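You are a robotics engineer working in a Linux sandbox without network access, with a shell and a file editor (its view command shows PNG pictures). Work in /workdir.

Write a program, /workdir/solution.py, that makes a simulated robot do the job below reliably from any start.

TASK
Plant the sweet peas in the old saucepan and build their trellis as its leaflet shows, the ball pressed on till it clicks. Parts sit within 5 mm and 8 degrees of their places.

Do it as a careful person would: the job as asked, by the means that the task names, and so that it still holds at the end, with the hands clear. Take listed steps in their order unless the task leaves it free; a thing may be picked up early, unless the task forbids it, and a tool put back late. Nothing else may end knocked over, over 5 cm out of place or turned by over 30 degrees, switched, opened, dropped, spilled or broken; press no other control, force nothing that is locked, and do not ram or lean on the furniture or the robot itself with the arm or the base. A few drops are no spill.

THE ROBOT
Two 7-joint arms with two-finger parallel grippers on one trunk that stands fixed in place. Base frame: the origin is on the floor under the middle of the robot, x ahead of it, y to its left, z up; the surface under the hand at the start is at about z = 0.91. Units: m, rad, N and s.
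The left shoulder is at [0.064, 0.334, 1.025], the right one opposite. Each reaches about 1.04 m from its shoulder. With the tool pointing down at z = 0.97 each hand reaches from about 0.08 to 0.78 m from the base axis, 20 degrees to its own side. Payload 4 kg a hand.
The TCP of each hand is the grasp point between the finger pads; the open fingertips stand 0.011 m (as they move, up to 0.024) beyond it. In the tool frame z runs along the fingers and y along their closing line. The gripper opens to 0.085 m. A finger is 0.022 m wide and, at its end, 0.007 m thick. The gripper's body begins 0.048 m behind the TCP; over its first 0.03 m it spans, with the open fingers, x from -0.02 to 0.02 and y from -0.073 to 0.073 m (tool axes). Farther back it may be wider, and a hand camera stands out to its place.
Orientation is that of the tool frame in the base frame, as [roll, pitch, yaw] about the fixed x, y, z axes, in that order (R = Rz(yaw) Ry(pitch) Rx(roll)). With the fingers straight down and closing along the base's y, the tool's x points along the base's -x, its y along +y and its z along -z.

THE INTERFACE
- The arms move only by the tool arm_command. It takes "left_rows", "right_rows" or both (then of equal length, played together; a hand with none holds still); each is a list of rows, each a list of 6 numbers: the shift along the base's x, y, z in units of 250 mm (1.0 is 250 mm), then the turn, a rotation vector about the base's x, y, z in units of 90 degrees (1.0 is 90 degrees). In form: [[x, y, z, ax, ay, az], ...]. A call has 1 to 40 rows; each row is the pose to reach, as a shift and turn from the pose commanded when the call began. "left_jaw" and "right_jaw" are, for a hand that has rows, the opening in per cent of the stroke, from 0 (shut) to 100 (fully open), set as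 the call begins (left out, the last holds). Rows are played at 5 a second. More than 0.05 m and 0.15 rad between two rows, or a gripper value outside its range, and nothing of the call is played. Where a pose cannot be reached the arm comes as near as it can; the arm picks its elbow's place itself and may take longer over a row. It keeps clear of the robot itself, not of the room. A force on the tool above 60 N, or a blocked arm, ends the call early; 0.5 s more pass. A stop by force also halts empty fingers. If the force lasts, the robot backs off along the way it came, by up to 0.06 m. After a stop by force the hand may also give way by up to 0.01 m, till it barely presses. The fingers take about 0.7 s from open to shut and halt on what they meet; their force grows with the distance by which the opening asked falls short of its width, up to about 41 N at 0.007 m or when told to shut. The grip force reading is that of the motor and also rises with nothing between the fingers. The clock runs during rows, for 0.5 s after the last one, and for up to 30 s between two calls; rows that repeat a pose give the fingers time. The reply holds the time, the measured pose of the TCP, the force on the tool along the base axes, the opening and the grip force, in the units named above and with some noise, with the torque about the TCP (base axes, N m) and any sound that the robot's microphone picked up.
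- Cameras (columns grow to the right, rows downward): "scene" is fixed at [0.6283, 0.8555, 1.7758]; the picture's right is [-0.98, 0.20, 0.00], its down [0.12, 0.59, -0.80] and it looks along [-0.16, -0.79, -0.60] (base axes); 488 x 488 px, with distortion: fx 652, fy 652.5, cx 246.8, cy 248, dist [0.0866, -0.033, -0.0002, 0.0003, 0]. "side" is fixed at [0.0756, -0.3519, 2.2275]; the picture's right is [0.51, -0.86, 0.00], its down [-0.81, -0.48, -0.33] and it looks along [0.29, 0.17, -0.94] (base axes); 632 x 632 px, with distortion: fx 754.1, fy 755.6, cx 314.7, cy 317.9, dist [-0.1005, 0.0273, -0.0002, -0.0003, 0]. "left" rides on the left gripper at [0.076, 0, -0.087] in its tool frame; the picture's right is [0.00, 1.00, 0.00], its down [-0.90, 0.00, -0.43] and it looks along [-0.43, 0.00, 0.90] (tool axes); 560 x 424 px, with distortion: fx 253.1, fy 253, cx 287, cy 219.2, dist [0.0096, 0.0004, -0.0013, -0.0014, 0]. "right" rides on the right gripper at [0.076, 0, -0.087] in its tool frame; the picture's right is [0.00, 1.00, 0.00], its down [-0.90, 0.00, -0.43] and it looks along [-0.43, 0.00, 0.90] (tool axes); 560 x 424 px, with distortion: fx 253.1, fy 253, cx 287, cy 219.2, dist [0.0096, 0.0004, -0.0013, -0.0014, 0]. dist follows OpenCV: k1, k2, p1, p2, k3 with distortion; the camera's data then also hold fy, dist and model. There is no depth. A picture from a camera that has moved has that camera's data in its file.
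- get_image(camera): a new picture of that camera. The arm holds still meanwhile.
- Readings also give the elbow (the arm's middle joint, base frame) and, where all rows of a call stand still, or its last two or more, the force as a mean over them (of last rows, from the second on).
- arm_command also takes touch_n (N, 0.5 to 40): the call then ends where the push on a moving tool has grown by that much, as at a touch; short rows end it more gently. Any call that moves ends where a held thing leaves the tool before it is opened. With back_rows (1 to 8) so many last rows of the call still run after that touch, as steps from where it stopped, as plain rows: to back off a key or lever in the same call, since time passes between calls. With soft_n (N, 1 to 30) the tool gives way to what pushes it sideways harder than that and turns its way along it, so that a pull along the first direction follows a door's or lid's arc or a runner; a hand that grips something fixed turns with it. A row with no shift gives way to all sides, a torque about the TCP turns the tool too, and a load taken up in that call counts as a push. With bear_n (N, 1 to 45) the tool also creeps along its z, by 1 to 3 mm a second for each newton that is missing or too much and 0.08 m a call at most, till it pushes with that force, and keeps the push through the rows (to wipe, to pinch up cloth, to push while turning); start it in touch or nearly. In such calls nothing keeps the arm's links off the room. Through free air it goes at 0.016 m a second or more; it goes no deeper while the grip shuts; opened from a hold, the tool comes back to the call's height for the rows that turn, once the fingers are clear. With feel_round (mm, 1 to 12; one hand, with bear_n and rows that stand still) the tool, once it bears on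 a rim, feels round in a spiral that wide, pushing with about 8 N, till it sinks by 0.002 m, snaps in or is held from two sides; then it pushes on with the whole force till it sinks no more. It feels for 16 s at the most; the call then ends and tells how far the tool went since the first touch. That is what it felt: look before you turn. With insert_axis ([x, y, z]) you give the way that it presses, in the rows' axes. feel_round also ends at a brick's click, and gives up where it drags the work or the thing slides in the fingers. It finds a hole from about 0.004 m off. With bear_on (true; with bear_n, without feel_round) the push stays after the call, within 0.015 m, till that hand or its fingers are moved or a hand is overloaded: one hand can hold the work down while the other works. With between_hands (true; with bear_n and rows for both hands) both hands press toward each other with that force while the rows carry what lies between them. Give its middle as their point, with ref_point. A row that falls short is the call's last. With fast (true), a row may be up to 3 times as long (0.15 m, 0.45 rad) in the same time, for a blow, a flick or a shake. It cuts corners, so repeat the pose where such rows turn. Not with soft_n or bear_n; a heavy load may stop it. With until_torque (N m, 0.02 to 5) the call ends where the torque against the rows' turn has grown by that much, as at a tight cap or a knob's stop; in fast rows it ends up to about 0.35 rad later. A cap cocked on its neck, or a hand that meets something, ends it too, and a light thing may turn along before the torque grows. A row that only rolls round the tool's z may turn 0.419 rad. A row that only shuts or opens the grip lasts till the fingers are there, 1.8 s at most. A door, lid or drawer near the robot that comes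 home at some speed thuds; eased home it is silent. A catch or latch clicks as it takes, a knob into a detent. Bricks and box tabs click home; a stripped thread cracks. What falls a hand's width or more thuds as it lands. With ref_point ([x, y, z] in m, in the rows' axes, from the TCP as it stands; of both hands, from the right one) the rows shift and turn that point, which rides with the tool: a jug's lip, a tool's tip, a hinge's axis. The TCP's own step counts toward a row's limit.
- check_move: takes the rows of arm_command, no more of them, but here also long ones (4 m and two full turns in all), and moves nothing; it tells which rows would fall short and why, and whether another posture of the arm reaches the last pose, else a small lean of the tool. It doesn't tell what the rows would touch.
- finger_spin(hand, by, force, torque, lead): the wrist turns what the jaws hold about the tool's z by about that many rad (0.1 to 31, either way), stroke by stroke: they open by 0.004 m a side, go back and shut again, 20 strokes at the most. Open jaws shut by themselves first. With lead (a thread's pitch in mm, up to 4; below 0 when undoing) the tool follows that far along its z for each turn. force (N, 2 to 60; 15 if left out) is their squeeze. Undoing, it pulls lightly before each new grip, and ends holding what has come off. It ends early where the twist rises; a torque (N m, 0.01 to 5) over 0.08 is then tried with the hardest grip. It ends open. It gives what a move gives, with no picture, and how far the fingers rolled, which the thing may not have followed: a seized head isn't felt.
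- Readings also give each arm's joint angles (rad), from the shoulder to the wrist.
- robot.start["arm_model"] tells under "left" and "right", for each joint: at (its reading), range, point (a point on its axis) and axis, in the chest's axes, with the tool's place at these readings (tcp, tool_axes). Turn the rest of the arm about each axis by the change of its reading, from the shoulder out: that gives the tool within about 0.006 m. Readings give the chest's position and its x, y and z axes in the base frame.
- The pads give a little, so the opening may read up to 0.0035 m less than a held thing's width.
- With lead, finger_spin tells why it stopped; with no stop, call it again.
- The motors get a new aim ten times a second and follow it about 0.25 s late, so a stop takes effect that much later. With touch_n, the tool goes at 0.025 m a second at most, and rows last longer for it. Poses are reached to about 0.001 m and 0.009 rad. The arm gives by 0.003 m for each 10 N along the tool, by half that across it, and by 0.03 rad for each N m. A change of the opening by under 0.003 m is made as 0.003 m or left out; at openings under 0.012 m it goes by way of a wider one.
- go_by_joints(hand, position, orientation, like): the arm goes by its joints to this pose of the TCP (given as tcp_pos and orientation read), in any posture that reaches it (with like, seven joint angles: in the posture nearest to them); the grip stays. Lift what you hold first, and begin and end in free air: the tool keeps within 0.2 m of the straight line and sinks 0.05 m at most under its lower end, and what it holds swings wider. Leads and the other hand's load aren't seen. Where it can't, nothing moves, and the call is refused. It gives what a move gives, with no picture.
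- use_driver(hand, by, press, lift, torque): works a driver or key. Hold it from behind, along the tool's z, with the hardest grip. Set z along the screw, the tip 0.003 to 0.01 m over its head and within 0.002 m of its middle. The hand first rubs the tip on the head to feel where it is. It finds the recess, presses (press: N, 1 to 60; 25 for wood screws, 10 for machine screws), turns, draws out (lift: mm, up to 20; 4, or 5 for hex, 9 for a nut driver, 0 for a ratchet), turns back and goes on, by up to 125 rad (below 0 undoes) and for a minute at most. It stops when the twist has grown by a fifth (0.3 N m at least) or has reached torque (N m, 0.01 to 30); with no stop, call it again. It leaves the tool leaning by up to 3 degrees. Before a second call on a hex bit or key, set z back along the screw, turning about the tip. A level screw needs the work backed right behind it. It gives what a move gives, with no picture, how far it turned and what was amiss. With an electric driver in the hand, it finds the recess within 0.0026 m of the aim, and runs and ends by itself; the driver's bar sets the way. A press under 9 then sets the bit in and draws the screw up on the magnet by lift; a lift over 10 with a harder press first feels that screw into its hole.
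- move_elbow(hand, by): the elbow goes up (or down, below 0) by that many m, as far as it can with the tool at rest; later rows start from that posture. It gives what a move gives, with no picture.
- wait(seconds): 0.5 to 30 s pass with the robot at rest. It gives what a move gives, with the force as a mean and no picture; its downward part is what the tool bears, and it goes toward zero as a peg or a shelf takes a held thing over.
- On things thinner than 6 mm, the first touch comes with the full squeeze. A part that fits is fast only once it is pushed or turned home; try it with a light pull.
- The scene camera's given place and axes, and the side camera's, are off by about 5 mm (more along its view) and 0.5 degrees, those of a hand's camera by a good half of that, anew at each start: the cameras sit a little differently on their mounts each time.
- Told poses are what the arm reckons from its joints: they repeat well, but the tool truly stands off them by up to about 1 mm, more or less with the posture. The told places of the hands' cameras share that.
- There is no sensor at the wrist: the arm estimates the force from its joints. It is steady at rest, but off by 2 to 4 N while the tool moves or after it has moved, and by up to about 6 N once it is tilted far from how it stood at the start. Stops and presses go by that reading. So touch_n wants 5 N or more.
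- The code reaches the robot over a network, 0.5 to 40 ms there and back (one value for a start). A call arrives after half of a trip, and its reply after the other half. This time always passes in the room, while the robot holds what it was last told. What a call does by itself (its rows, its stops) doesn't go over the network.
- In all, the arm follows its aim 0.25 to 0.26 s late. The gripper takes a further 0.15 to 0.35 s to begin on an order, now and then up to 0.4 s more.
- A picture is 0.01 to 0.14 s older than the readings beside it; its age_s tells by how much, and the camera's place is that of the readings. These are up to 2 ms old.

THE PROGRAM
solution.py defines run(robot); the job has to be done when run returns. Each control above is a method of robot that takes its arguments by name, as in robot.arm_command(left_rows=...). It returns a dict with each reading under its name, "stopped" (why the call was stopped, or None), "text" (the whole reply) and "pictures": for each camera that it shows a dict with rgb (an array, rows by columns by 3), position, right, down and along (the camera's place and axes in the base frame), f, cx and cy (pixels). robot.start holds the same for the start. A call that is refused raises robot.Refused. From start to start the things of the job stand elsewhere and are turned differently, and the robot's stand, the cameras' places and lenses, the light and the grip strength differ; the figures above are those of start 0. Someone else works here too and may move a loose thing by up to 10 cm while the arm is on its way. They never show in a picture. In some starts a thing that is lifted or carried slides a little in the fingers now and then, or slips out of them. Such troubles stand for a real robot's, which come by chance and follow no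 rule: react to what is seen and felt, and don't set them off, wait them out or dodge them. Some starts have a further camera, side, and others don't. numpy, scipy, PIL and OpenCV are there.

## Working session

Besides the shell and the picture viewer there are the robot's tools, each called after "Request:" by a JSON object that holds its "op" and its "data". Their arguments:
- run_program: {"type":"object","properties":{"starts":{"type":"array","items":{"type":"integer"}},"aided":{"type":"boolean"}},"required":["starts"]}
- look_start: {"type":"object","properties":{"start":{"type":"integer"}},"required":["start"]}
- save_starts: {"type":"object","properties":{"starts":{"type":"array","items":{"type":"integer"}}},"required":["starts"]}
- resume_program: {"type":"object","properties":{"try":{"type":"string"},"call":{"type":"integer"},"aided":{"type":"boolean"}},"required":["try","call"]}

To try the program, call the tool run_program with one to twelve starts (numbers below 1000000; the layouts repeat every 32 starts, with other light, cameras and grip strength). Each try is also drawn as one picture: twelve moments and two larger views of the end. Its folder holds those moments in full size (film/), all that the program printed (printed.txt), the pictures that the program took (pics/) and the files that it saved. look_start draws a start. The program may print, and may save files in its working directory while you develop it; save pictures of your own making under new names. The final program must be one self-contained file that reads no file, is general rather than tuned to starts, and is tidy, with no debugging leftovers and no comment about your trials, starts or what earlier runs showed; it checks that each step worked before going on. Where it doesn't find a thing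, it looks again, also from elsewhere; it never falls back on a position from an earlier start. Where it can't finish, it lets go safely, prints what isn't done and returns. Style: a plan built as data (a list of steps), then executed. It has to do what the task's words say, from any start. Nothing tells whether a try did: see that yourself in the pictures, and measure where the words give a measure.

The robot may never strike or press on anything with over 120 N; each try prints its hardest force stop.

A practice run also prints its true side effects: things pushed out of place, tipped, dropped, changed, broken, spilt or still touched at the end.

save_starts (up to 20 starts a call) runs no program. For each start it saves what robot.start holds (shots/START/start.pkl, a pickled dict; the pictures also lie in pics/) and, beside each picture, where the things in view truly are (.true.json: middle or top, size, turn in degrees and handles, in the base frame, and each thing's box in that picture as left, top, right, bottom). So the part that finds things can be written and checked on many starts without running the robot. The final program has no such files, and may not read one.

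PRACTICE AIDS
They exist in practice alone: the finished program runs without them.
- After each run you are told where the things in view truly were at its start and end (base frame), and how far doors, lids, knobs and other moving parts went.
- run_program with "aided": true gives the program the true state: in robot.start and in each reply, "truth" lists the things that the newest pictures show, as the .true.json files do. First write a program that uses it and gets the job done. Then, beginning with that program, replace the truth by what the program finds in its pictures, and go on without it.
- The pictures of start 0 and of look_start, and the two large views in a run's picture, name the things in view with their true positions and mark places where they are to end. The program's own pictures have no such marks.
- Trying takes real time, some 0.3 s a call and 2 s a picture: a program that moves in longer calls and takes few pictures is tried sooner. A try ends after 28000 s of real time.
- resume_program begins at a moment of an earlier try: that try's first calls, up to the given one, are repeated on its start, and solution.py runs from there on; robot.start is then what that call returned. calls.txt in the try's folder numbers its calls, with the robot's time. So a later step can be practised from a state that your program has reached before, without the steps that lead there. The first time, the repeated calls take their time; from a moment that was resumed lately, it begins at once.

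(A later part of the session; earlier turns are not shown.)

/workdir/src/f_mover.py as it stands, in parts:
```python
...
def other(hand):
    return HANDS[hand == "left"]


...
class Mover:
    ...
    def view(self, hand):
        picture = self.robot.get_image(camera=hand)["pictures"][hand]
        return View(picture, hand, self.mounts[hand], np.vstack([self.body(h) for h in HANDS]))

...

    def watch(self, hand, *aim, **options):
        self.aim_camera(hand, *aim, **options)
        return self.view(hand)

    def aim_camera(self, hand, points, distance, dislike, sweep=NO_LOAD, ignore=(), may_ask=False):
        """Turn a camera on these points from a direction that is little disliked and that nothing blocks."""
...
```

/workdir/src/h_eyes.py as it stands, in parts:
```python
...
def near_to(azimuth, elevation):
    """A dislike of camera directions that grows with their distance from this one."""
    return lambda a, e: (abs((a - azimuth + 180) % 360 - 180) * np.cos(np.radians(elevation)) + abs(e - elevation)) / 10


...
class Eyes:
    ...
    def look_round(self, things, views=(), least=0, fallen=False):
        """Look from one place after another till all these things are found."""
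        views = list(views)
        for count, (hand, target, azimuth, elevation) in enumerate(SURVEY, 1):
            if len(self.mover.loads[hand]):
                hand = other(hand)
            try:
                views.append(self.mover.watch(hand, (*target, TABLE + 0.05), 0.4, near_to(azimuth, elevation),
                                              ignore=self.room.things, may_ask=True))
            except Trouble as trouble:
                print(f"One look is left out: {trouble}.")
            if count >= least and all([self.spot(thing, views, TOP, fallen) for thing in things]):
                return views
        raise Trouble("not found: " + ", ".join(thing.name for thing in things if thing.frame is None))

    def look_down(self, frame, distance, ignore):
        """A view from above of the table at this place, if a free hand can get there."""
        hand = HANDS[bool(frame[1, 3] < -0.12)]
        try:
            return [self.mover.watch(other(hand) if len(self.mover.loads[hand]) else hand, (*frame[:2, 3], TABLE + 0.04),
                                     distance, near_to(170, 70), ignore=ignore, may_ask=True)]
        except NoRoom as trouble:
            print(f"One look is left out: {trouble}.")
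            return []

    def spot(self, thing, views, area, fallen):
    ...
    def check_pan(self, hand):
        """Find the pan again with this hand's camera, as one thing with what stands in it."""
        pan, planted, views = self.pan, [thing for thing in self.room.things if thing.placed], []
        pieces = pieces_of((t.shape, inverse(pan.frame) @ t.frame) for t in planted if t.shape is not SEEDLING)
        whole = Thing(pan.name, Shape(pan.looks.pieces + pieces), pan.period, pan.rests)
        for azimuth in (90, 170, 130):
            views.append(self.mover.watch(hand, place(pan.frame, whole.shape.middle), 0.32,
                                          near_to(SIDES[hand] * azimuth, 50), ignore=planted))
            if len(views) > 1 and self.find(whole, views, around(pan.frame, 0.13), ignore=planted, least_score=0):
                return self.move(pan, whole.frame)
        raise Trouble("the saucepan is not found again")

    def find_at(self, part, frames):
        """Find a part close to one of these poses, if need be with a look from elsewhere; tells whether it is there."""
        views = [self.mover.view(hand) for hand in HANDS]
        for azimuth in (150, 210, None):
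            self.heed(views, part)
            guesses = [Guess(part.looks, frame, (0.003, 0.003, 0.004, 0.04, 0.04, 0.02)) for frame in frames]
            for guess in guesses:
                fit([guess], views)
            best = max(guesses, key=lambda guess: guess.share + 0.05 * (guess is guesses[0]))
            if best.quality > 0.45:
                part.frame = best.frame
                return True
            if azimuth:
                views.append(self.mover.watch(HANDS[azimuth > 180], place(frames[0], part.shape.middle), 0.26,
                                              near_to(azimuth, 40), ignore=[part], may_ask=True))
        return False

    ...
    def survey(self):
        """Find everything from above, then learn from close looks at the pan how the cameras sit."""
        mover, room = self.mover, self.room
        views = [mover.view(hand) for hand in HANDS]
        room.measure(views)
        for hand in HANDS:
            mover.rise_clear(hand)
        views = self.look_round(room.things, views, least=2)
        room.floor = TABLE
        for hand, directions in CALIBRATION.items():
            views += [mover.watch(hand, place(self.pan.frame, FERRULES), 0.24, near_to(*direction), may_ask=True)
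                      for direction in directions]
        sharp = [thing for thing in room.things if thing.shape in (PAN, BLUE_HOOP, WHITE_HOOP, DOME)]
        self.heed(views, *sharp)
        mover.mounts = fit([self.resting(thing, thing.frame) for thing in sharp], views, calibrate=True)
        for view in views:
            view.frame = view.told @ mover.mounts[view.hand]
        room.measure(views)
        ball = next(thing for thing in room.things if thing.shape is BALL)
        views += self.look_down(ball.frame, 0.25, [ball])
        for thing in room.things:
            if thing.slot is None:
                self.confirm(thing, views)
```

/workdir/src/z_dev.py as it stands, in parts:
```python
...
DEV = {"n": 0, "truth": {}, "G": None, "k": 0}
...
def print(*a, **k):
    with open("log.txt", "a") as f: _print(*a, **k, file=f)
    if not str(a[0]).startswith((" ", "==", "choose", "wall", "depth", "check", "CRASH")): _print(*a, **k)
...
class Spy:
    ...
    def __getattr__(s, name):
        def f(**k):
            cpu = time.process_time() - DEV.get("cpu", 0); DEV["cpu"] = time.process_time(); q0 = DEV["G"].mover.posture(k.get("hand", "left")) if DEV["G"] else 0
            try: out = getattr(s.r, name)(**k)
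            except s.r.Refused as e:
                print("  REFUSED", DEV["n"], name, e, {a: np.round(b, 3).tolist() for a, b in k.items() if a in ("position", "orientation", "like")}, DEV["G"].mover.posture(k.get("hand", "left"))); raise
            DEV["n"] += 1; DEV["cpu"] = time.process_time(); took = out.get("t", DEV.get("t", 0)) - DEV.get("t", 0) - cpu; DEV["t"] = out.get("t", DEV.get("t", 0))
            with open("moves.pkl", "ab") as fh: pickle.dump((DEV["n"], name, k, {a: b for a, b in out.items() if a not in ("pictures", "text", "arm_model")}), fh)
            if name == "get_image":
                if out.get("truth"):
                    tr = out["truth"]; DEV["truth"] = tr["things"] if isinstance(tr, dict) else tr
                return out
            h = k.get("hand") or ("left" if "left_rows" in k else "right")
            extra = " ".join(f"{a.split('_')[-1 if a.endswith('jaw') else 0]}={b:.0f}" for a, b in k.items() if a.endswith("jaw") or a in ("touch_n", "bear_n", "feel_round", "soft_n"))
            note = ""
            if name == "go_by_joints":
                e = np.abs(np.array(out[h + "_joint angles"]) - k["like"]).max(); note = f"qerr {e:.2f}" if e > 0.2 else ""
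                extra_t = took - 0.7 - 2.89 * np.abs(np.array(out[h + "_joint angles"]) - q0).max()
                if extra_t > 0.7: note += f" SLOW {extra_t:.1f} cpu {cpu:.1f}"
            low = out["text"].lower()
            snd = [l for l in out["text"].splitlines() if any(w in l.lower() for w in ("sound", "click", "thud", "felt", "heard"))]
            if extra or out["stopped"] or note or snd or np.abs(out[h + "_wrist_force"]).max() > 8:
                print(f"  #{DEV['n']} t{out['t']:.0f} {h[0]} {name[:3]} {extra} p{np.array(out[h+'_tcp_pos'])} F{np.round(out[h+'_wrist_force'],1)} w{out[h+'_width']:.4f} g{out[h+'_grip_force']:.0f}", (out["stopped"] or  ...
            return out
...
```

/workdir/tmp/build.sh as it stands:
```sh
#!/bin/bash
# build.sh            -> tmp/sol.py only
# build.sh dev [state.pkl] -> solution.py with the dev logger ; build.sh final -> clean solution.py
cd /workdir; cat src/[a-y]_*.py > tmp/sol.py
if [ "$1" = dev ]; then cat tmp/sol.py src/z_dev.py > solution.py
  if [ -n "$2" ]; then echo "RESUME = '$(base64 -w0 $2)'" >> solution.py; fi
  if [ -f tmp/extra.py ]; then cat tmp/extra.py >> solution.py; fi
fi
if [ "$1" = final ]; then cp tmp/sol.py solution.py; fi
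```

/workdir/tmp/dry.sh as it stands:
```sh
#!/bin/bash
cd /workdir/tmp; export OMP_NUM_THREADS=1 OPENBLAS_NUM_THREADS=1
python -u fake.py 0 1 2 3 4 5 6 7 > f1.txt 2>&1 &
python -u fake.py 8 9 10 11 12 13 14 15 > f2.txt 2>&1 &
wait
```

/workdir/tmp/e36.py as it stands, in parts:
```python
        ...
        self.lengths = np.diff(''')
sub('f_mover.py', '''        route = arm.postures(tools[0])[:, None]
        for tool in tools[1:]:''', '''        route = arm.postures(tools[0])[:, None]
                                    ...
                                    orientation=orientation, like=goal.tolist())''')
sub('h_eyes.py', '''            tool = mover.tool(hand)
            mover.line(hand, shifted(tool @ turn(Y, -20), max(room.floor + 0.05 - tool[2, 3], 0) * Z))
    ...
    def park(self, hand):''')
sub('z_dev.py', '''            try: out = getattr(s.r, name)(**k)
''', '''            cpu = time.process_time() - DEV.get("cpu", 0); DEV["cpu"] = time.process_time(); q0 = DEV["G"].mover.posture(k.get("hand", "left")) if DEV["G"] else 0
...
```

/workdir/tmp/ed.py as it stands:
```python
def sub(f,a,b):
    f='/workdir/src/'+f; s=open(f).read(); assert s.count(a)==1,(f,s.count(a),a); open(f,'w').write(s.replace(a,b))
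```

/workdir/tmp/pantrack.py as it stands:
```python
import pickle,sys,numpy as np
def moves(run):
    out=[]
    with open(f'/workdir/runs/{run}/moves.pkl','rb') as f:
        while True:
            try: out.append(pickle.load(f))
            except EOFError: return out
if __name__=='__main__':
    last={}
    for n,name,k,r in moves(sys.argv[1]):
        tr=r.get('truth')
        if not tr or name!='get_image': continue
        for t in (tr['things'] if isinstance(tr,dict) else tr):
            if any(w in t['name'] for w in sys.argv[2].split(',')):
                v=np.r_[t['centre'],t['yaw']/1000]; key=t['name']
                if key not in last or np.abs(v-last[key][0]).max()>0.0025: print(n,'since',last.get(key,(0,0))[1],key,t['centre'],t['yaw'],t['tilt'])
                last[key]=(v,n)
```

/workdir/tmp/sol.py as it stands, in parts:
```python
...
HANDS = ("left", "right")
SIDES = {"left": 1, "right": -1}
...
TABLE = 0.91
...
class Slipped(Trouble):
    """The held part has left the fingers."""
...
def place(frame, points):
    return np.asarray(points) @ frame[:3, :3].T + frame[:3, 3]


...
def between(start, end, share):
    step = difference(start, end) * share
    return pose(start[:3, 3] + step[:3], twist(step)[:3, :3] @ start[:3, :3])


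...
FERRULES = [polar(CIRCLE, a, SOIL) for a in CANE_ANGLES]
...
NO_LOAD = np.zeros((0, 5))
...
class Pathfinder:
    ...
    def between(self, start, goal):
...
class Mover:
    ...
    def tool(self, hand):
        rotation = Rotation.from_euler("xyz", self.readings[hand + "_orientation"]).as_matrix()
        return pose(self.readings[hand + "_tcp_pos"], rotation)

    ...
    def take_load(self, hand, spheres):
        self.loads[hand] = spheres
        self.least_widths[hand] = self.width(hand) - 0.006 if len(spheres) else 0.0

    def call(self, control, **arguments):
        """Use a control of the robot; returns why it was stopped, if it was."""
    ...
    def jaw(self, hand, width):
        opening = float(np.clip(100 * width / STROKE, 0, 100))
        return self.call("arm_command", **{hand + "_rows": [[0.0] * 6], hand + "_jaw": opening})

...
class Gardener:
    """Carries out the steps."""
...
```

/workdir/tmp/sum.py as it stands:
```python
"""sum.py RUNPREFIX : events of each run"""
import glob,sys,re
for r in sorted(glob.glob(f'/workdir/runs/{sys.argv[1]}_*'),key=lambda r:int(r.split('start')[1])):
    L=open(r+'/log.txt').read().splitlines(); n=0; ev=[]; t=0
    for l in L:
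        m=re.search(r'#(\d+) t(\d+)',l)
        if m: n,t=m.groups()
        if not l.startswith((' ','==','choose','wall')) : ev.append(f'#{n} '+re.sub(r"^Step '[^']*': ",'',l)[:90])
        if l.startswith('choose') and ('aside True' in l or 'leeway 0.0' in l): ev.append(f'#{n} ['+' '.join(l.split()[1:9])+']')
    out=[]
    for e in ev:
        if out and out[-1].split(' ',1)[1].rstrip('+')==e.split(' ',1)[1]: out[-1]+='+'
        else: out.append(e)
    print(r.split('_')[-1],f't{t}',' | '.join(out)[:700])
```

```bash
cd /workdir/tmp; python - <<'E'
from ed import sub
sub('z_dev.py','''cpu = time.process_time() - DEV.get("cpu", 0); DEV["cpu"] = time.process_time(); q0''','''cpu = time.process_time() - DEV.get("cpu", 0); q0''')
sub('z_dev.py','''DEV["n"] += 1; DEV["cpu"] = time.process_time(); took''','''DEV["n"] += 1; DEV["cpu"] = time.process_time() if "t" in out else DEV.get("cpu", 0); took''')
E
sed -n 60,100p fake.py; time timeout 570 bash dry.sh; cat f1.txt f2.txt | cut -c1-200 | head -70
```

```text
    return G,G.steps[sum(t.placed for t in G.room.things)]
if __name__=='__main__':
  sol.print=lambda *a:None if a[0] in ('depth',) else print('   ',*a)
  for n in map(int,sys.argv[1:]):
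    t0=time.time(); F,G=setup(n); print(f'== {n} wall {G.room.wall:.3f} back {G.room.back:.3f}')
    try:
        G.eyes.survey(); print(f'survey cpu {time.time()-t0:.1f} sim {F.t:.0f} calls {F.n}')
        for st in G.steps:
            t0=time.time(); s0=F.t; n0=F.n; G.cur=st
            if not [p for p in st.parts if not p.placed]: continue
            G.carry_out(st); print(f'{st.name:30s}',*G.log,f'cpu {time.time()-t0:.1f} sim {F.t-s0:.0f} calls {F.n-n0}'); G.log.clear()
        G.clear_away()
    except Trouble as e: print('TROUBLE',e,[f.name for f in traceback.extract_tb(e.__traceback__)]); dump(G,n)
== 0 wall -0.499 back 0.665
survey cpu 6.1 sim 83 calls 45
plant seedling 1               [right aside 0 lee 0 w 0.038 tilt 0 cost 0.0] cpu 2.9 sim 32 calls 20
plant seedling 2               [right aside 0 lee 0 w 0.038 tilt 0 cost 0.0] cpu 2.8 sim 28 calls 19
plant seedling 3               [right aside 0 lee 0 w 0.038 tilt 0 cost 0.0] cpu 3.4 sim 35 calls 22
stand the label in its slot    [right aside 0 lee 0.004 w 0.016 tilt 50 cost 1.5] cpu 7.0 sim 50 calls 34
stand cane 1 in its ferrule    [right aside 0 lee 0 w 0.008 tilt 60 cost 0.2] cpu 2.5 sim 25 calls 17
stand cane 2 in its ferrule    [right aside 0 lee 0 w 0.008 tilt 60 cost 0.2] cpu 2.5 sim 30 calls 19
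stand cane 3 in its ferrule    [right aside 0 lee 0 w 0.008 tilt 60 cost 0.2] cpu 1.9 sim 27 calls 18
slide on the blue hoop         [left aside 0 lee 0 w 0.0244 tilt 50 cost 0.0] cpu 1.9 sim 37 calls 22
slide on the white hoop        [right aside 0 lee 0 w 0.0186 tilt 50 cost 0.0] cpu 4.6 sim 44 calls 28
set the dome on the canes      [left aside 0 lee 0 w 0.007 tilt 45 cost 0.0] cpu 2.6 sim 49 calls 29
press on the ball              [right aside 0 lee 0 w 0.03 tilt 88 cost 0.9] cpu 4.4 sim 32 calls 22
== 1 wall -0.549 back 0.715
survey cpu 6.3 sim 76 calls 40
plant seedling 1               [right aside 0 lee 0 w 0.038 tilt 0 cost 0.0] cpu 2.8 sim 34 calls 23
plant seedling 2               [right aside 0 lee 0 w 0.038 tilt 0 cost 0.0] cpu 2.8 sim 28 calls 21
plant seedling 3               [right aside 0 lee 0 w 0.038 tilt 0 cost 0.0] cpu 2.9 sim 31 calls 22
stand the label in its slot    [right aside 0 lee 0 w 0.016 tilt 56 cost 1.6] cpu 5.1 sim 39 calls 25
stand cane 1 in its ferrule    [right aside 0 lee 0 w 0.008 tilt 60 cost 0.2] cpu 2.2 sim 28 calls 19
stand cane 2 in its ferrule    [right aside 0 lee 0 w 0.008 tilt 60 cost 0.2] cpu 2.6 sim 29 calls 20
stand cane 3 in its ferrule    [right aside 0 lee 0 w 0.008 tilt 60 cost 0.2] cpu 2.1 sim 29 calls 20
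slide on the blue hoop         [left aside 1 lee 0 w 0.007 tilt 40 cost 1.0] [right aside 0 lee 0 w 0.0244 tilt 50 cost 0.0] cpu 21.0 sim 71 calls 44
slide on the white hoop        [right aside 0 lee 0 w 0.0186 tilt 40 cost 0.5] cpu 3.9 sim 44 calls 25
set the dome on the canes      [right aside 0 lee 0 w 0.007 tilt 45 cost 0.0] cpu 1.9 sim 39 calls 25
press on the ball              [right aside 0 lee 0 w 0.03 tilt 88 cost 0.9] cpu 4.3 sim 32 calls 23
== 2 wall -0.499 back 0.667
survey cpu 5.8 sim 67 calls 36
plant seedling 1               [right aside 0 lee 0 w 0.038 tilt 0 cost 0.0] cpu 2.6 sim 37 calls 24
plant seedling 2               [right aside 0 lee 0 w 0.038 tilt 0 cost 0.0] cpu 2.8 sim 29 calls 20
plant seedling 3               [right aside 0 lee 0 w 0.038 tilt 0 cost 0.0] cpu 3.4 sim 28 calls 19
stand the label in its slot    [right aside 0 lee 0 w 0.016 tilt 44 cost 0.4] cpu 3.6 sim 46 calls 28
stand cane 1 in its ferrule    [right aside 0 lee 0 w 0.008 tilt 60 cost 0.2] cpu 2.4 sim 27 calls 18
stand cane 2 in its ferrule    [right aside 0 lee 0 w 0.008 tilt 60 cost 0.2] cpu 2.7 sim 31 calls 22
stand cane 3 in its ferrule    [right aside 0 lee 0 w 0.008 tilt 60 cost 0.2] cpu 1.8 sim 29 calls 19
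slide on the blue hoop         [left aside 0 lee 0.002 w 0.0244 tilt 40 cost 0.8] cpu 3.8 sim 47 calls 24
slide on the white hoop        [right aside 0 lee 0 w 0.0186 tilt 50 cost 0.0] cpu 3.7 sim 56 calls 33
set the dome on the canes      [left aside 0 lee 0 w 0.007 tilt 45 cost 0.0] cpu 2.7 sim 44 calls 27
press on the ball              [right aside 0 lee 0 w 0.03 tilt 88 cost 0.9] cpu 5.3 sim 35 calls 24
== 3 wall -0.599 back 0.719
survey cpu 6.6 sim 94 calls 50
plant seedling 1               [right aside 0 lee 0 w 0.038 tilt 0 cost 0.0] cpu 2.7 sim 33 calls 21
plant seedling 2               [right aside 0 lee 0 w 0.038 tilt 0 cost 0.0] cpu 3.0 sim 30 calls 20
plant seedling 3               [right aside 0 lee 0 w 0.038 tilt 0 cost 0.0] cpu 3.1 sim 36 calls 23
stand the label in its slot    [right aside 0 lee 0 w 0.016 tilt 56 cost 1.6] cpu 3.4 sim 47 calls 32
stand cane 1 in its ferrule    [right aside 0 lee 0 w 0.008 tilt 60 cost 0.2] cpu 2.1 sim 26 calls 18
stand cane 2 in its ferrule    [right aside 0 lee 0 w 0.008 tilt 60 cost 0.2] cpu 2.4 sim 28 calls 20
stand cane 3 in its ferrule    [right aside 0 lee 0 w 0.008 tilt 60 cost 0.2] cpu 1.8 sim 28 calls 19
slide on the blue hoop         [right aside 0 lee 0 w 0.0244 tilt 50 cost 0.0] cpu 1.7 sim 47 calls 27
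slide on the white hoop        [right aside 0 lee 0 w 0.0186 tilt 40 cost 0.5] cpu 3.3 sim 53 calls 30
set the dome on the canes      [right aside 0 lee 0 w 0.007 tilt 45 cost 0.0] cpu 2.0 sim 37 calls 25
press on the ball              [right aside 0 lee 0 w 0.03 tilt 60 cost 0.8] cpu 4.9 sim 37 calls 24
== 4 wall -0.499 back 0.717
survey cpu 6.4 sim 69 calls 33
plant seedling 1               [right aside 0 lee 0 w 0.038 tilt 0 cost 0.0] cpu 3.1 sim 30 calls 20
plant seedling 2               [right aside 0 lee 0 w 0.038 tilt 0 cost 0.0] cpu 3.2 sim 30 calls 20
plant seedling 3               [right aside 0 lee 0 w 0.038 tilt 0 cost 0.0] cpu 3.1 sim 28 calls 20
stand the label in its slot    [right aside 0 lee 0 w 0.016 tilt 44 cost 0.0] cpu 1.9 sim 40 calls 27
stand cane 1 in its ferrule    [right aside 0 lee 0 w 0.008 tilt 60 cost 0.2] cpu 2.3 sim 27 calls 18
stand cane 2 in its ferrule    [right aside 0 lee 0 w 0.008 tilt 60 cost 0.2] cpu 2.7 sim 30 calls 21
stand cane 3 in its ferrule    [right aside 0 lee 0 w 0.008 tilt 60 cost 0.2] cpu 1.9 sim 27 calls 18
slide on the blue hoop         [left aside 0 lee 0 w 0.0244 tilt 50 cost 0.0] cpu 1.9 sim 37 calls 21
slide on the white hoop        [right aside 0 lee 0 w 0.0186 tilt 30 cost 1.0] cpu 4.1 sim 51 calls 29
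set the dome on the canes      [right aside 0 lee 0 w 0.007 tilt 45 cost 0.0] cpu 1.8 sim 42 calls 27
press on the ball              [right aside 0 lee 0 w 0.03 tilt 88 cost 1.9] cpu 4.5 sim 51 calls 33
== 5 wall -0.499 back 0.669
survey cpu 5.9 sim 60 calls 31
plant seedling 1               [right aside 0 lee 0 w 0.038 tilt 0 cost 0.0] cpu 2.3 sim 29 calls 19
plant seedling 2               [right aside 0 lee 0 w 0.038 tilt 0 cost 0.0] cpu 3.3 sim 31 calls 21
plant seedling 3               [right aside 0 lee 0 w 0.038 tilt 0 cost 0.0] cpu 3.9 sim 37 calls 25
real	5m29.111s
user	10m39.209s
sys	0m0.677s
```

```bash
cd /workdir/tmp; cat f1.txt f2.txt | grep -E "^==|TROUBLE|Error|!!|^    |aside 1|lee 0.004|cpu [1-9][0-9]\." | cut -c1-200
```

```text
== 0 wall -0.499 back 0.665
stand the label in its slot    [right aside 0 lee 0.004 w 0.016 tilt 50 cost 1.5] cpu 7.0 sim 50 calls 34
== 1 wall -0.549 back 0.715
slide on the blue hoop         [left aside 1 lee 0 w 0.007 tilt 40 cost 1.0] [right aside 0 lee 0 w 0.0244 tilt 50 cost 0.0] cpu 21.0 sim 71 calls 44
== 2 wall -0.499 back 0.667
== 3 wall -0.599 back 0.719
== 4 wall -0.499 back 0.717
== 5 wall -0.499 back 0.669
== 6 wall -0.499 back 0.717
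== 7 wall -0.549 back 0.665
== 8 wall -0.499 back 0.711
== 9 wall -0.499 back 0.715
== 10 wall -0.599 back 0.715
== 11 wall -0.599 back 0.613
press on the ball              [right aside 1 lee 0 w 0.0395 tilt 90 cost 3.0] [right aside 0 lee 0 w 0.03 tilt 88 cost 0.9] cpu 6.6 sim 73 calls 42
== 12 wall -0.499 back 0.663
== 13 wall -0.499 back 0.675
== 14 wall -0.499 back 0.667
stand the label in its slot    [right aside 0 lee 0 w 0.016 tilt 44 cost 0.4] cpu 11.7 sim 50 calls 34
== 15 wall -0.549 back 0.667
```

```bash
cd /workdir; python tmp/pantrack.py 030_start74 leaflet | head -5; python tmp/pantrack.py 030_start65 white | head -12; grep -n -B6 -A8 "slipped out" runs/030_start65/log.txt | cut -c1-230; python tmp/sum.py 030 | head -40
```

```text
11 since 0 trellis leaflet [0.813, -0.161, 1.043] -90.0 0
1 since 0 white trellis hoop [0.411, -0.407, 0.918] 79.0 0
300 since 291 white trellis hoop [0.418, -0.394, 0.918] 76.0 0
320 since 306 white trellis hoop [0.491, -0.152, 1.246] 132.0 7
326 since 321 white trellis hoop [0.503, -0.148, 1.265] 152.0 4
329 since 327 white trellis hoop [0.504, -0.149, 1.24] 153.0 4
335 since 330 white trellis hoop [0.509, -0.146, 1.259] 150.0 1
338 since 336 white trellis hoop [0.507, -0.148, 1.233] 150.0 0
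343 since 339 white trellis hoop [0.507, -0.147, 1.159] 148.0 4
348 since 344 white trellis hoop [0.508, -0.148, 1.156] 149.0 0
401-choose white hoop right aside False leeway 0 w 0.0186 tilt 40 az -90 above 1 at [ 0.4134 -0.4088  0.9098]
402-  #287 t405 r arm jaw=38 p[ 0.4407 -0.1792  1.138 ] F[ 1.1 -0.3  0.4] w0.0308 g0  
403-  fit 291_confirm_222: WHITE_HOOP [0.1 0.4 -0.0|-0.0 -0.0 -0.7] 478/512
404-  #293 t419 r arm touch=8 p[ 0.4466 -0.3513  0.939 ] F[-1.9  1.3  1.9] w0.0308 g0  
405-  #294 t420 r arm jaw=0 p[ 0.4466 -0.3513  0.9391] F[-1.8  1.2  2. ] w0.0181 g28  
406-  #296 t423 r go_  p[ 0.4463 -0.351   0.9881] F[-1.   0.1  0.5] w0.0000 g23 stopped (right hand): the held thing left the tool qerr 0.80
407:The white hoop has slipped out of the fingers.
408-  #298 t425 r arm jaw=30 p[ 0.4463 -0.351   0.9892] F[-0.8  0.5  0.3] w0.0248 g0  
409-  #299 t426 r arm touch=8 p[ 0.4463 -0.351   0.9892] F[-0.8  0.5  0.3] w0.0248 g0  
410-  fit 303_confirm_223: WHITE_HOOP [-0.0 0.0 -0.0|0.0 0.0 -0.0] 413/430,303/306
411-   False white hoop: err[1.3 -2.4 -0.4] true z[0.91, 0.926] tilt 0 yaw 76.0 (mine -43.9)
412-== white hoop done at call 303 t 430 cpu 67
413-choose white hoop right aside False leeway 0 w 0.0186 tilt 40 az -90 above 1 at [ 0.4215 -0.3945  0.9098]
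414-  #304 t435 r arm jaw=38 p[ 0.3428 -0.3278  1.1953] F[-0.9 -0.4  1.7] w0.0328 g0  
415-  fit 306_confirm_224: WHITE_HOOP [-0.7 -0.1 -0.0|-0.0 -0.0 -0.9] 461/510
start34 t1199 #254 [blue hoop left aside False leeway 0.002 w] | #368 the saucepan is not found again. | #466 the ball does not go into its place. | #498 the saucepan is not found again. | #594 the ball does not go into its place. | #623 the saucepan is not found again. | #724 the ball does not go into its place. | #754 the saucepan is not found again. | #850 the ball does not go into its place. | #868 Giving up: step 'press on the ball' keeps failing. | #868 Not done: press on the ball.
start40 t586 #401 All steps are done.
start41 t540 #386 All steps are done.
start43 t594 #271 the blue hoop has slid in the fingers. | #308 the white hoop has slid in the fingers. | #361 [ball right aside True leeway 0 w 0.0395] | #417 All steps are done.
start64 t93 #42 Giving up: the right arm was stopped in row 2 (right hand): the arm was blocked (forearm o | #42 Not done: plant seedling 1; plant seedling 2; plant seedling 3; stand the label in its slo
start65 t635 #249 [blue hoop right aside False leeway 0.002 w] | #296 The white hoop has slipped out of the fingers. | #318 the white hoop has slid in the fingers.+ | #361 the dome has slid in the fingers. | #361 the dome cannot be put there as it is held. | #438 All steps are done.
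start67 t560 #386 All steps are done.
start68 t545 #378 All steps are done.
start69 t590 #406 All steps are done.
start70 t562 #406 All steps are done.
start71 t601 #423 All steps are done.
start74 t544 #394 All steps are done.
```

```bash
cd /workdir/tmp; cat > e37.py <<'E'
from ed import sub
sub('f_mover.py', '''    def watch(self, hand, *aim, **options):
        self.aim_camera(hand, *aim, **options)
        return self.view(hand)
''', '''    def watch(self, hand, points, distance, dislike, ignore=()):
        """A list with a view of these points, by the other hand if this one is full; empty if it can't get there."""
        hand = other(hand) if len(self.loads[hand]) else hand
        try:
            self.aim_camera(hand, points, distance, dislike, ignore=ignore, may_ask=not len(self.loads[other(hand)]))
        except Slipped:
            raise
        except Trouble as trouble:
            print(f"One look is left out: {trouble}.")
            return []
        return [self.view(hand)]
''')
sub('h_eyes.py', '''            if len(self.mover.loads[hand]):
                hand = other(hand)
            try:
                views.append(self.mover.watch(hand, (*target, TABLE + 0.05), 0.4, near_to(azimuth, elevation),
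                                              ignore=self.room.things, may_ask=True))
            except Trouble as trouble:
                print(f"One look is left out: {trouble}.")
''', '''            views += self.mover.watch(hand, (*target, TABLE + 0.05), 0.4, near_to(azimuth, elevation), self.room.things)
''')
sub('h_eyes.py', '''        hand = HANDS[bool(frame[1, 3] < -0.12)]
        try:
            return [self.mover.watch(other(hand) if len(self.mover.loads[hand]) else hand, (*frame[:2, 3], TABLE + 0.04),
                                     distance, near_to(170, 70), ignore=ignore, may_ask=True)]
        except NoRoom as trouble:
            print(f"One look is left out: {trouble}.")
            return []
''', '''        hand = HANDS[bool(frame[1, 3] < -0.12)]
        return self.mover.watch(hand, (*frame[:2, 3], TABLE + 0.04), distance, near_to(170, 70), ignore)
''')
sub('h_eyes.py', '''            views.append(self.mover.watch(hand, place(pan.frame, whole.shape.middle), 0.32,
                                          near_to(SIDES[hand] * azimuth, 50), ignore=planted))
''', '''            views += self.mover.watch(hand, place(pan.frame, whole.shape.middle), 0.32,
                                      near_to(SIDES[hand] * azimuth, 50), planted)
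''')
sub('h_eyes.py', '''                views.append(self.mover.watch(HANDS[azimuth > 180], place(frames[0], part.shape.middle), 0.26,
                                              near_to(azimuth, 40), ignore=[part], may_ask=True))
''', '''                views += self.mover.watch(HANDS[azimuth > 180], place(frames[0], part.shape.middle), 0.26,
                                          near_to(azimuth, 40), [part])
''')
sub('h_eyes.py', '''            views += [mover.watch(hand, place(self.pan.frame, FERRULES), 0.24, near_to(*direction), may_ask=True)
                      for direction in directions]
''', '''            for direction in directions:
                views += mover.watch(hand, place(self.pan.frame, FERRULES), 0.24, near_to(*direction))
''')
E
python e37.py; grep -n "watch(" ../src/*.py | cut -c1-140; cat mkstate.py; ls ../runs/030_start67/state*; grep -n "^choose\|^==" ../runs/030_start67/log.txt | cut -c1-140
```

```text
../src/f_mover.py:342:    def watch(self, hand, points, distance, dislike, ignore=()):
../src/h_eyes.py:147:            views += self.mover.watch(hand, (*target, TABLE + 0.05), 0.4, near_to(azimuth, elevation), self.room.things
../src/h_eyes.py:155:        return self.mover.watch(hand, (*frame[:2, 3], TABLE + 0.04), distance, near_to(170, 70), ignore)
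../src/h_eyes.py:184:            views += self.mover.watch(hand, place(pan.frame, whole.shape.middle), 0.32,
../src/h_eyes.py:203:                views += self.mover.watch(HANDS[azimuth > 180], place(frames[0], part.shape.middle), 0.26,
../src/h_eyes.py:223:                views += mover.watch(hand, place(self.pan.frame, FERRULES), 0.24, near_to(*direction))
"""mkstate.py RUN BASESTATE CALL FITGLOB PARTNAME HAND : a state with a held part"""
import sys,glob,pickle,numpy as np
from pantrack import moves
import sol
run,base,call,fg,name,hand=sys.argv[1:7]; call=int(call)
st=pickle.load(open(f'/workdir/runs/{run}/state_{base}.pkl','rb')); d=pickle.load(open(glob.glob(f'/workdir/runs/{run}/fit_{fg}*')[0],'rb'))
n0=int(fg[:3]); r=[r for n,nm,k,r in moves(run) if n<=n0 and nm!='get_image'][-1]
tool=sol.pose(r[hand+'_tcp_pos'],sol.Rotation.from_euler('xyz',r[hand+'_orientation']).as_matrix())
i=[t[0] for t in d['things']].index(name)
st['things'][i]=(None,)+st['things'][i][1:]; st['held']=(i,hand,np.linalg.inv(tool)@d['after'][0],r[hand+'_width'],st['slots'][i]); st['slots'][i]=None; st['n']=call
pickle.dump(st,open('/workdir/tmp/st.pkl','wb'))
../runs/030_start67/state_105.pkl
../runs/030_start67/state_136.pkl
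../runs/030_start67/state_170.pkl
../runs/030_start67/state_198.pkl
../runs/030_start67/state_228.pkl
../runs/030_start67/state_257.pkl
../runs/030_start67/state_293.pkl
../runs/030_start67/state_325.pkl
../runs/030_start67/state_358.pkl
../runs/030_start67/state_388.pkl
../runs/030_start67/state_46.pkl
../runs/030_start67/state_76.pkl
23:== survey done at call 46 t 98 cpu 28
24:choose seedling 3 right aside False leeway 0 w 0.038 tilt 0 az 0 above 0 at [ 0.3506 -0.1188  0.91  ]
58:== seedling 3 done at call 76 t 145 cpu 31
59:choose seedling 2 right aside False leeway 0 w 0.038 tilt 0 az 0 above 0 at [ 0.3273 -0.2175  0.91  ]
93:== seedling 2 done at call 105 t 177 cpu 35
94:choose seedling 1 right aside False leeway 0 w 0.038 tilt 0 az 0 above 0 at [ 0.3605 -0.3008  0.91  ]
130:== seedling 1 done at call 136 t 213 cpu 39
131:choose label right aside False leeway 0 w 0.016 tilt 56 az -20 above 0 at [ 0.6093 -0.5185  0.915 ]
174:== label done at call 170 t 260 cpu 44
175:choose cane 2 right aside False leeway 0 w 0.008 tilt 60 az 0 above 0 at [ 0.5572 -0.3766  0.915 ]
216:== cane 2 done at call 198 t 291 cpu 47
217:choose cane 1 right aside False leeway 0 w 0.008 tilt 60 az 0 above 0 at [ 0.5742 -0.4239  0.9151]
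261:== cane 1 done at call 228 t 325 cpu 51
262:choose cane 3 right aside False leeway 0 w 0.008 tilt 60 az 0 above 0 at [ 0.5917 -0.471   0.9152]
303:== cane 3 done at call 257 t 361 cpu 54
304:choose blue hoop right aside False leeway 0 w 0.0244 tilt 50 az 90 above 1 at [ 0.6074 -0.0154  0.9099]
379:== blue hoop done at call 293 t 412 cpu 65
380:choose white hoop right aside False leeway 0 w 0.0186 tilt 40 az -90 above 1 at [ 0.4212 -0.4741  0.9098]
451:== white hoop done at call 325 t 472 cpu 75
452:choose dome right aside False leeway 0 w 0.007 tilt 45 az 180 above 1 at [0.4315 0.0598 0.91  ]
504:== dome done at call 358 t 515 cpu 82
505:choose ball right aside False leeway 0 w 0.03 tilt 60 az 0 above 0 at [ 0.4892 -0.3305  0.925 ]
543:== ball done at call 388 t 560 cpu 88
```

```bash
cd /workdir/tmp; python - <<'E'
from ed import sub
sub('h_eyes.py','if count >= least and all(','if views and count >= least and all(')
E
cat > extra.py <<'E'

DROPPED = set()
_take = Gardener.take
def take(s, step):
    _line = s.mover.line
    def line(hand, goal, speed=0.1, **o):
        if s.held and s.held.part.name not in DROPPED and speed == 0.04:
            DROPPED.add(s.held.part.name); h = s.mover.random.uniform(0.7, 1.0)
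            _line(hand, between(s.mover.tool(hand), goal, h), speed); print(f"  FORCED DROP {s.held.part.name} {h:.2f}")
            s.mover.take_load(hand, NO_LOAD); s.mover.jaw(hand, s.held.width + 0.012); s.mover.call("wait", seconds=1.0)
            raise Slipped("forced")
        return _line(hand, goal, speed, **o)
    s.mover.line = line
    try: _take(s, step)
    finally: del s.mover.line
Gardener.take = take
E
bash build.sh dev; grep -h -B3 -A10 "left the tool" ../runs/02[0-4]*/log.txt | cut -c1-170 | head -20
```

```text
  fit 205_confirm_28: ? [0.1 -0.1 -0.0|-0.0 -0.0 -0.0] 360/382
  #207 t288 r arm touch=8 p[ 0.5765 -0.3572  1.1047] F[-0.6 -2.7  1.5] w0.0223 g0  
  #208 t289 r arm jaw=0 p[ 0.5764 -0.3572  1.1046] F[-0.3 -1.6  0.3] w0.0077 g23  
  #210 t292 r go_  p[ 0.5661 -0.3199  1.1694] F[-4.   4.9  5.7] w0.0000 g19 stopped (right hand): the held thing left the tool qerr 0.38
Trouble with step 'stand cane 3 in its ferrule': the part slipped out of the right hand.
  #211 t294 r arm jaw=17 p[ 0.5671 -0.3207  1.1685] F[ 0.7 -1.1  0.2] w0.0149 g0  
  #215 t300 r go_  p[ 0.4927 -0.3854  1.2079] F[-0.8 -0.1 -0.4] w0.0149 g0  qerr 0.23
  #216 t302 r go_  p[ 0.4783 -0.3626  1.2056] F[-0.4 -0.6 -0.5] w0.0149 g0  qerr 0.40
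  fit 217_confirm_29: ? [2.3 -1.4 0.2|0.4 -0.2 -1.8] 250/261,166/179
choose cane 1 right aside False leeway 0 w 0.008 tilt 60 az 0 above 0 at [ 0.5873 -0.3657  0.9154]
  #218 t304 r arm jaw=26 p[ 0.4785 -0.3625  1.2054] F[-0.4 -0.6 -0.5] w0.0220 g0  
  #220 t310 r go_  p[ 0.5477 -0.3342  1.128 ] F[-0.6 -0.7 -0.2] w0.0220 g0  qerr 0.06
  fit 221_confirm_30: ? [0.0 0.3 0.0|0.0 -0.1 -0.0] 362/383
  #223 t313 r arm touch=8 p[ 0.5773 -0.359   1.1042] F[0.  0.  0.2] w0.0220 g0  
--
  fit 173_confirm_35: ? [-0.8 0.4 0.0|-0.0 0.0 -0.1] 975/1054
  #175 t252 r arm touch=8 p[ 0.5518 -0.3349  1.1056] F[ 0.6 -1.2  2.7] w0.0228 g0  
  #176 t253 r arm jaw=0 p[ 0.5509 -0.3359  1.1055] F[-0.9 -0.6  2.8] w0.0075 g25  
  #177 t254 r arm  p[ 0.5523 -0.3364  1.149 ] F[-0.6 -0.5  2.5] w0.0000 g20 stopped in row 7 (right hand): the held thing left the tool 
The cane 1 has slipped out of the fingers.
```

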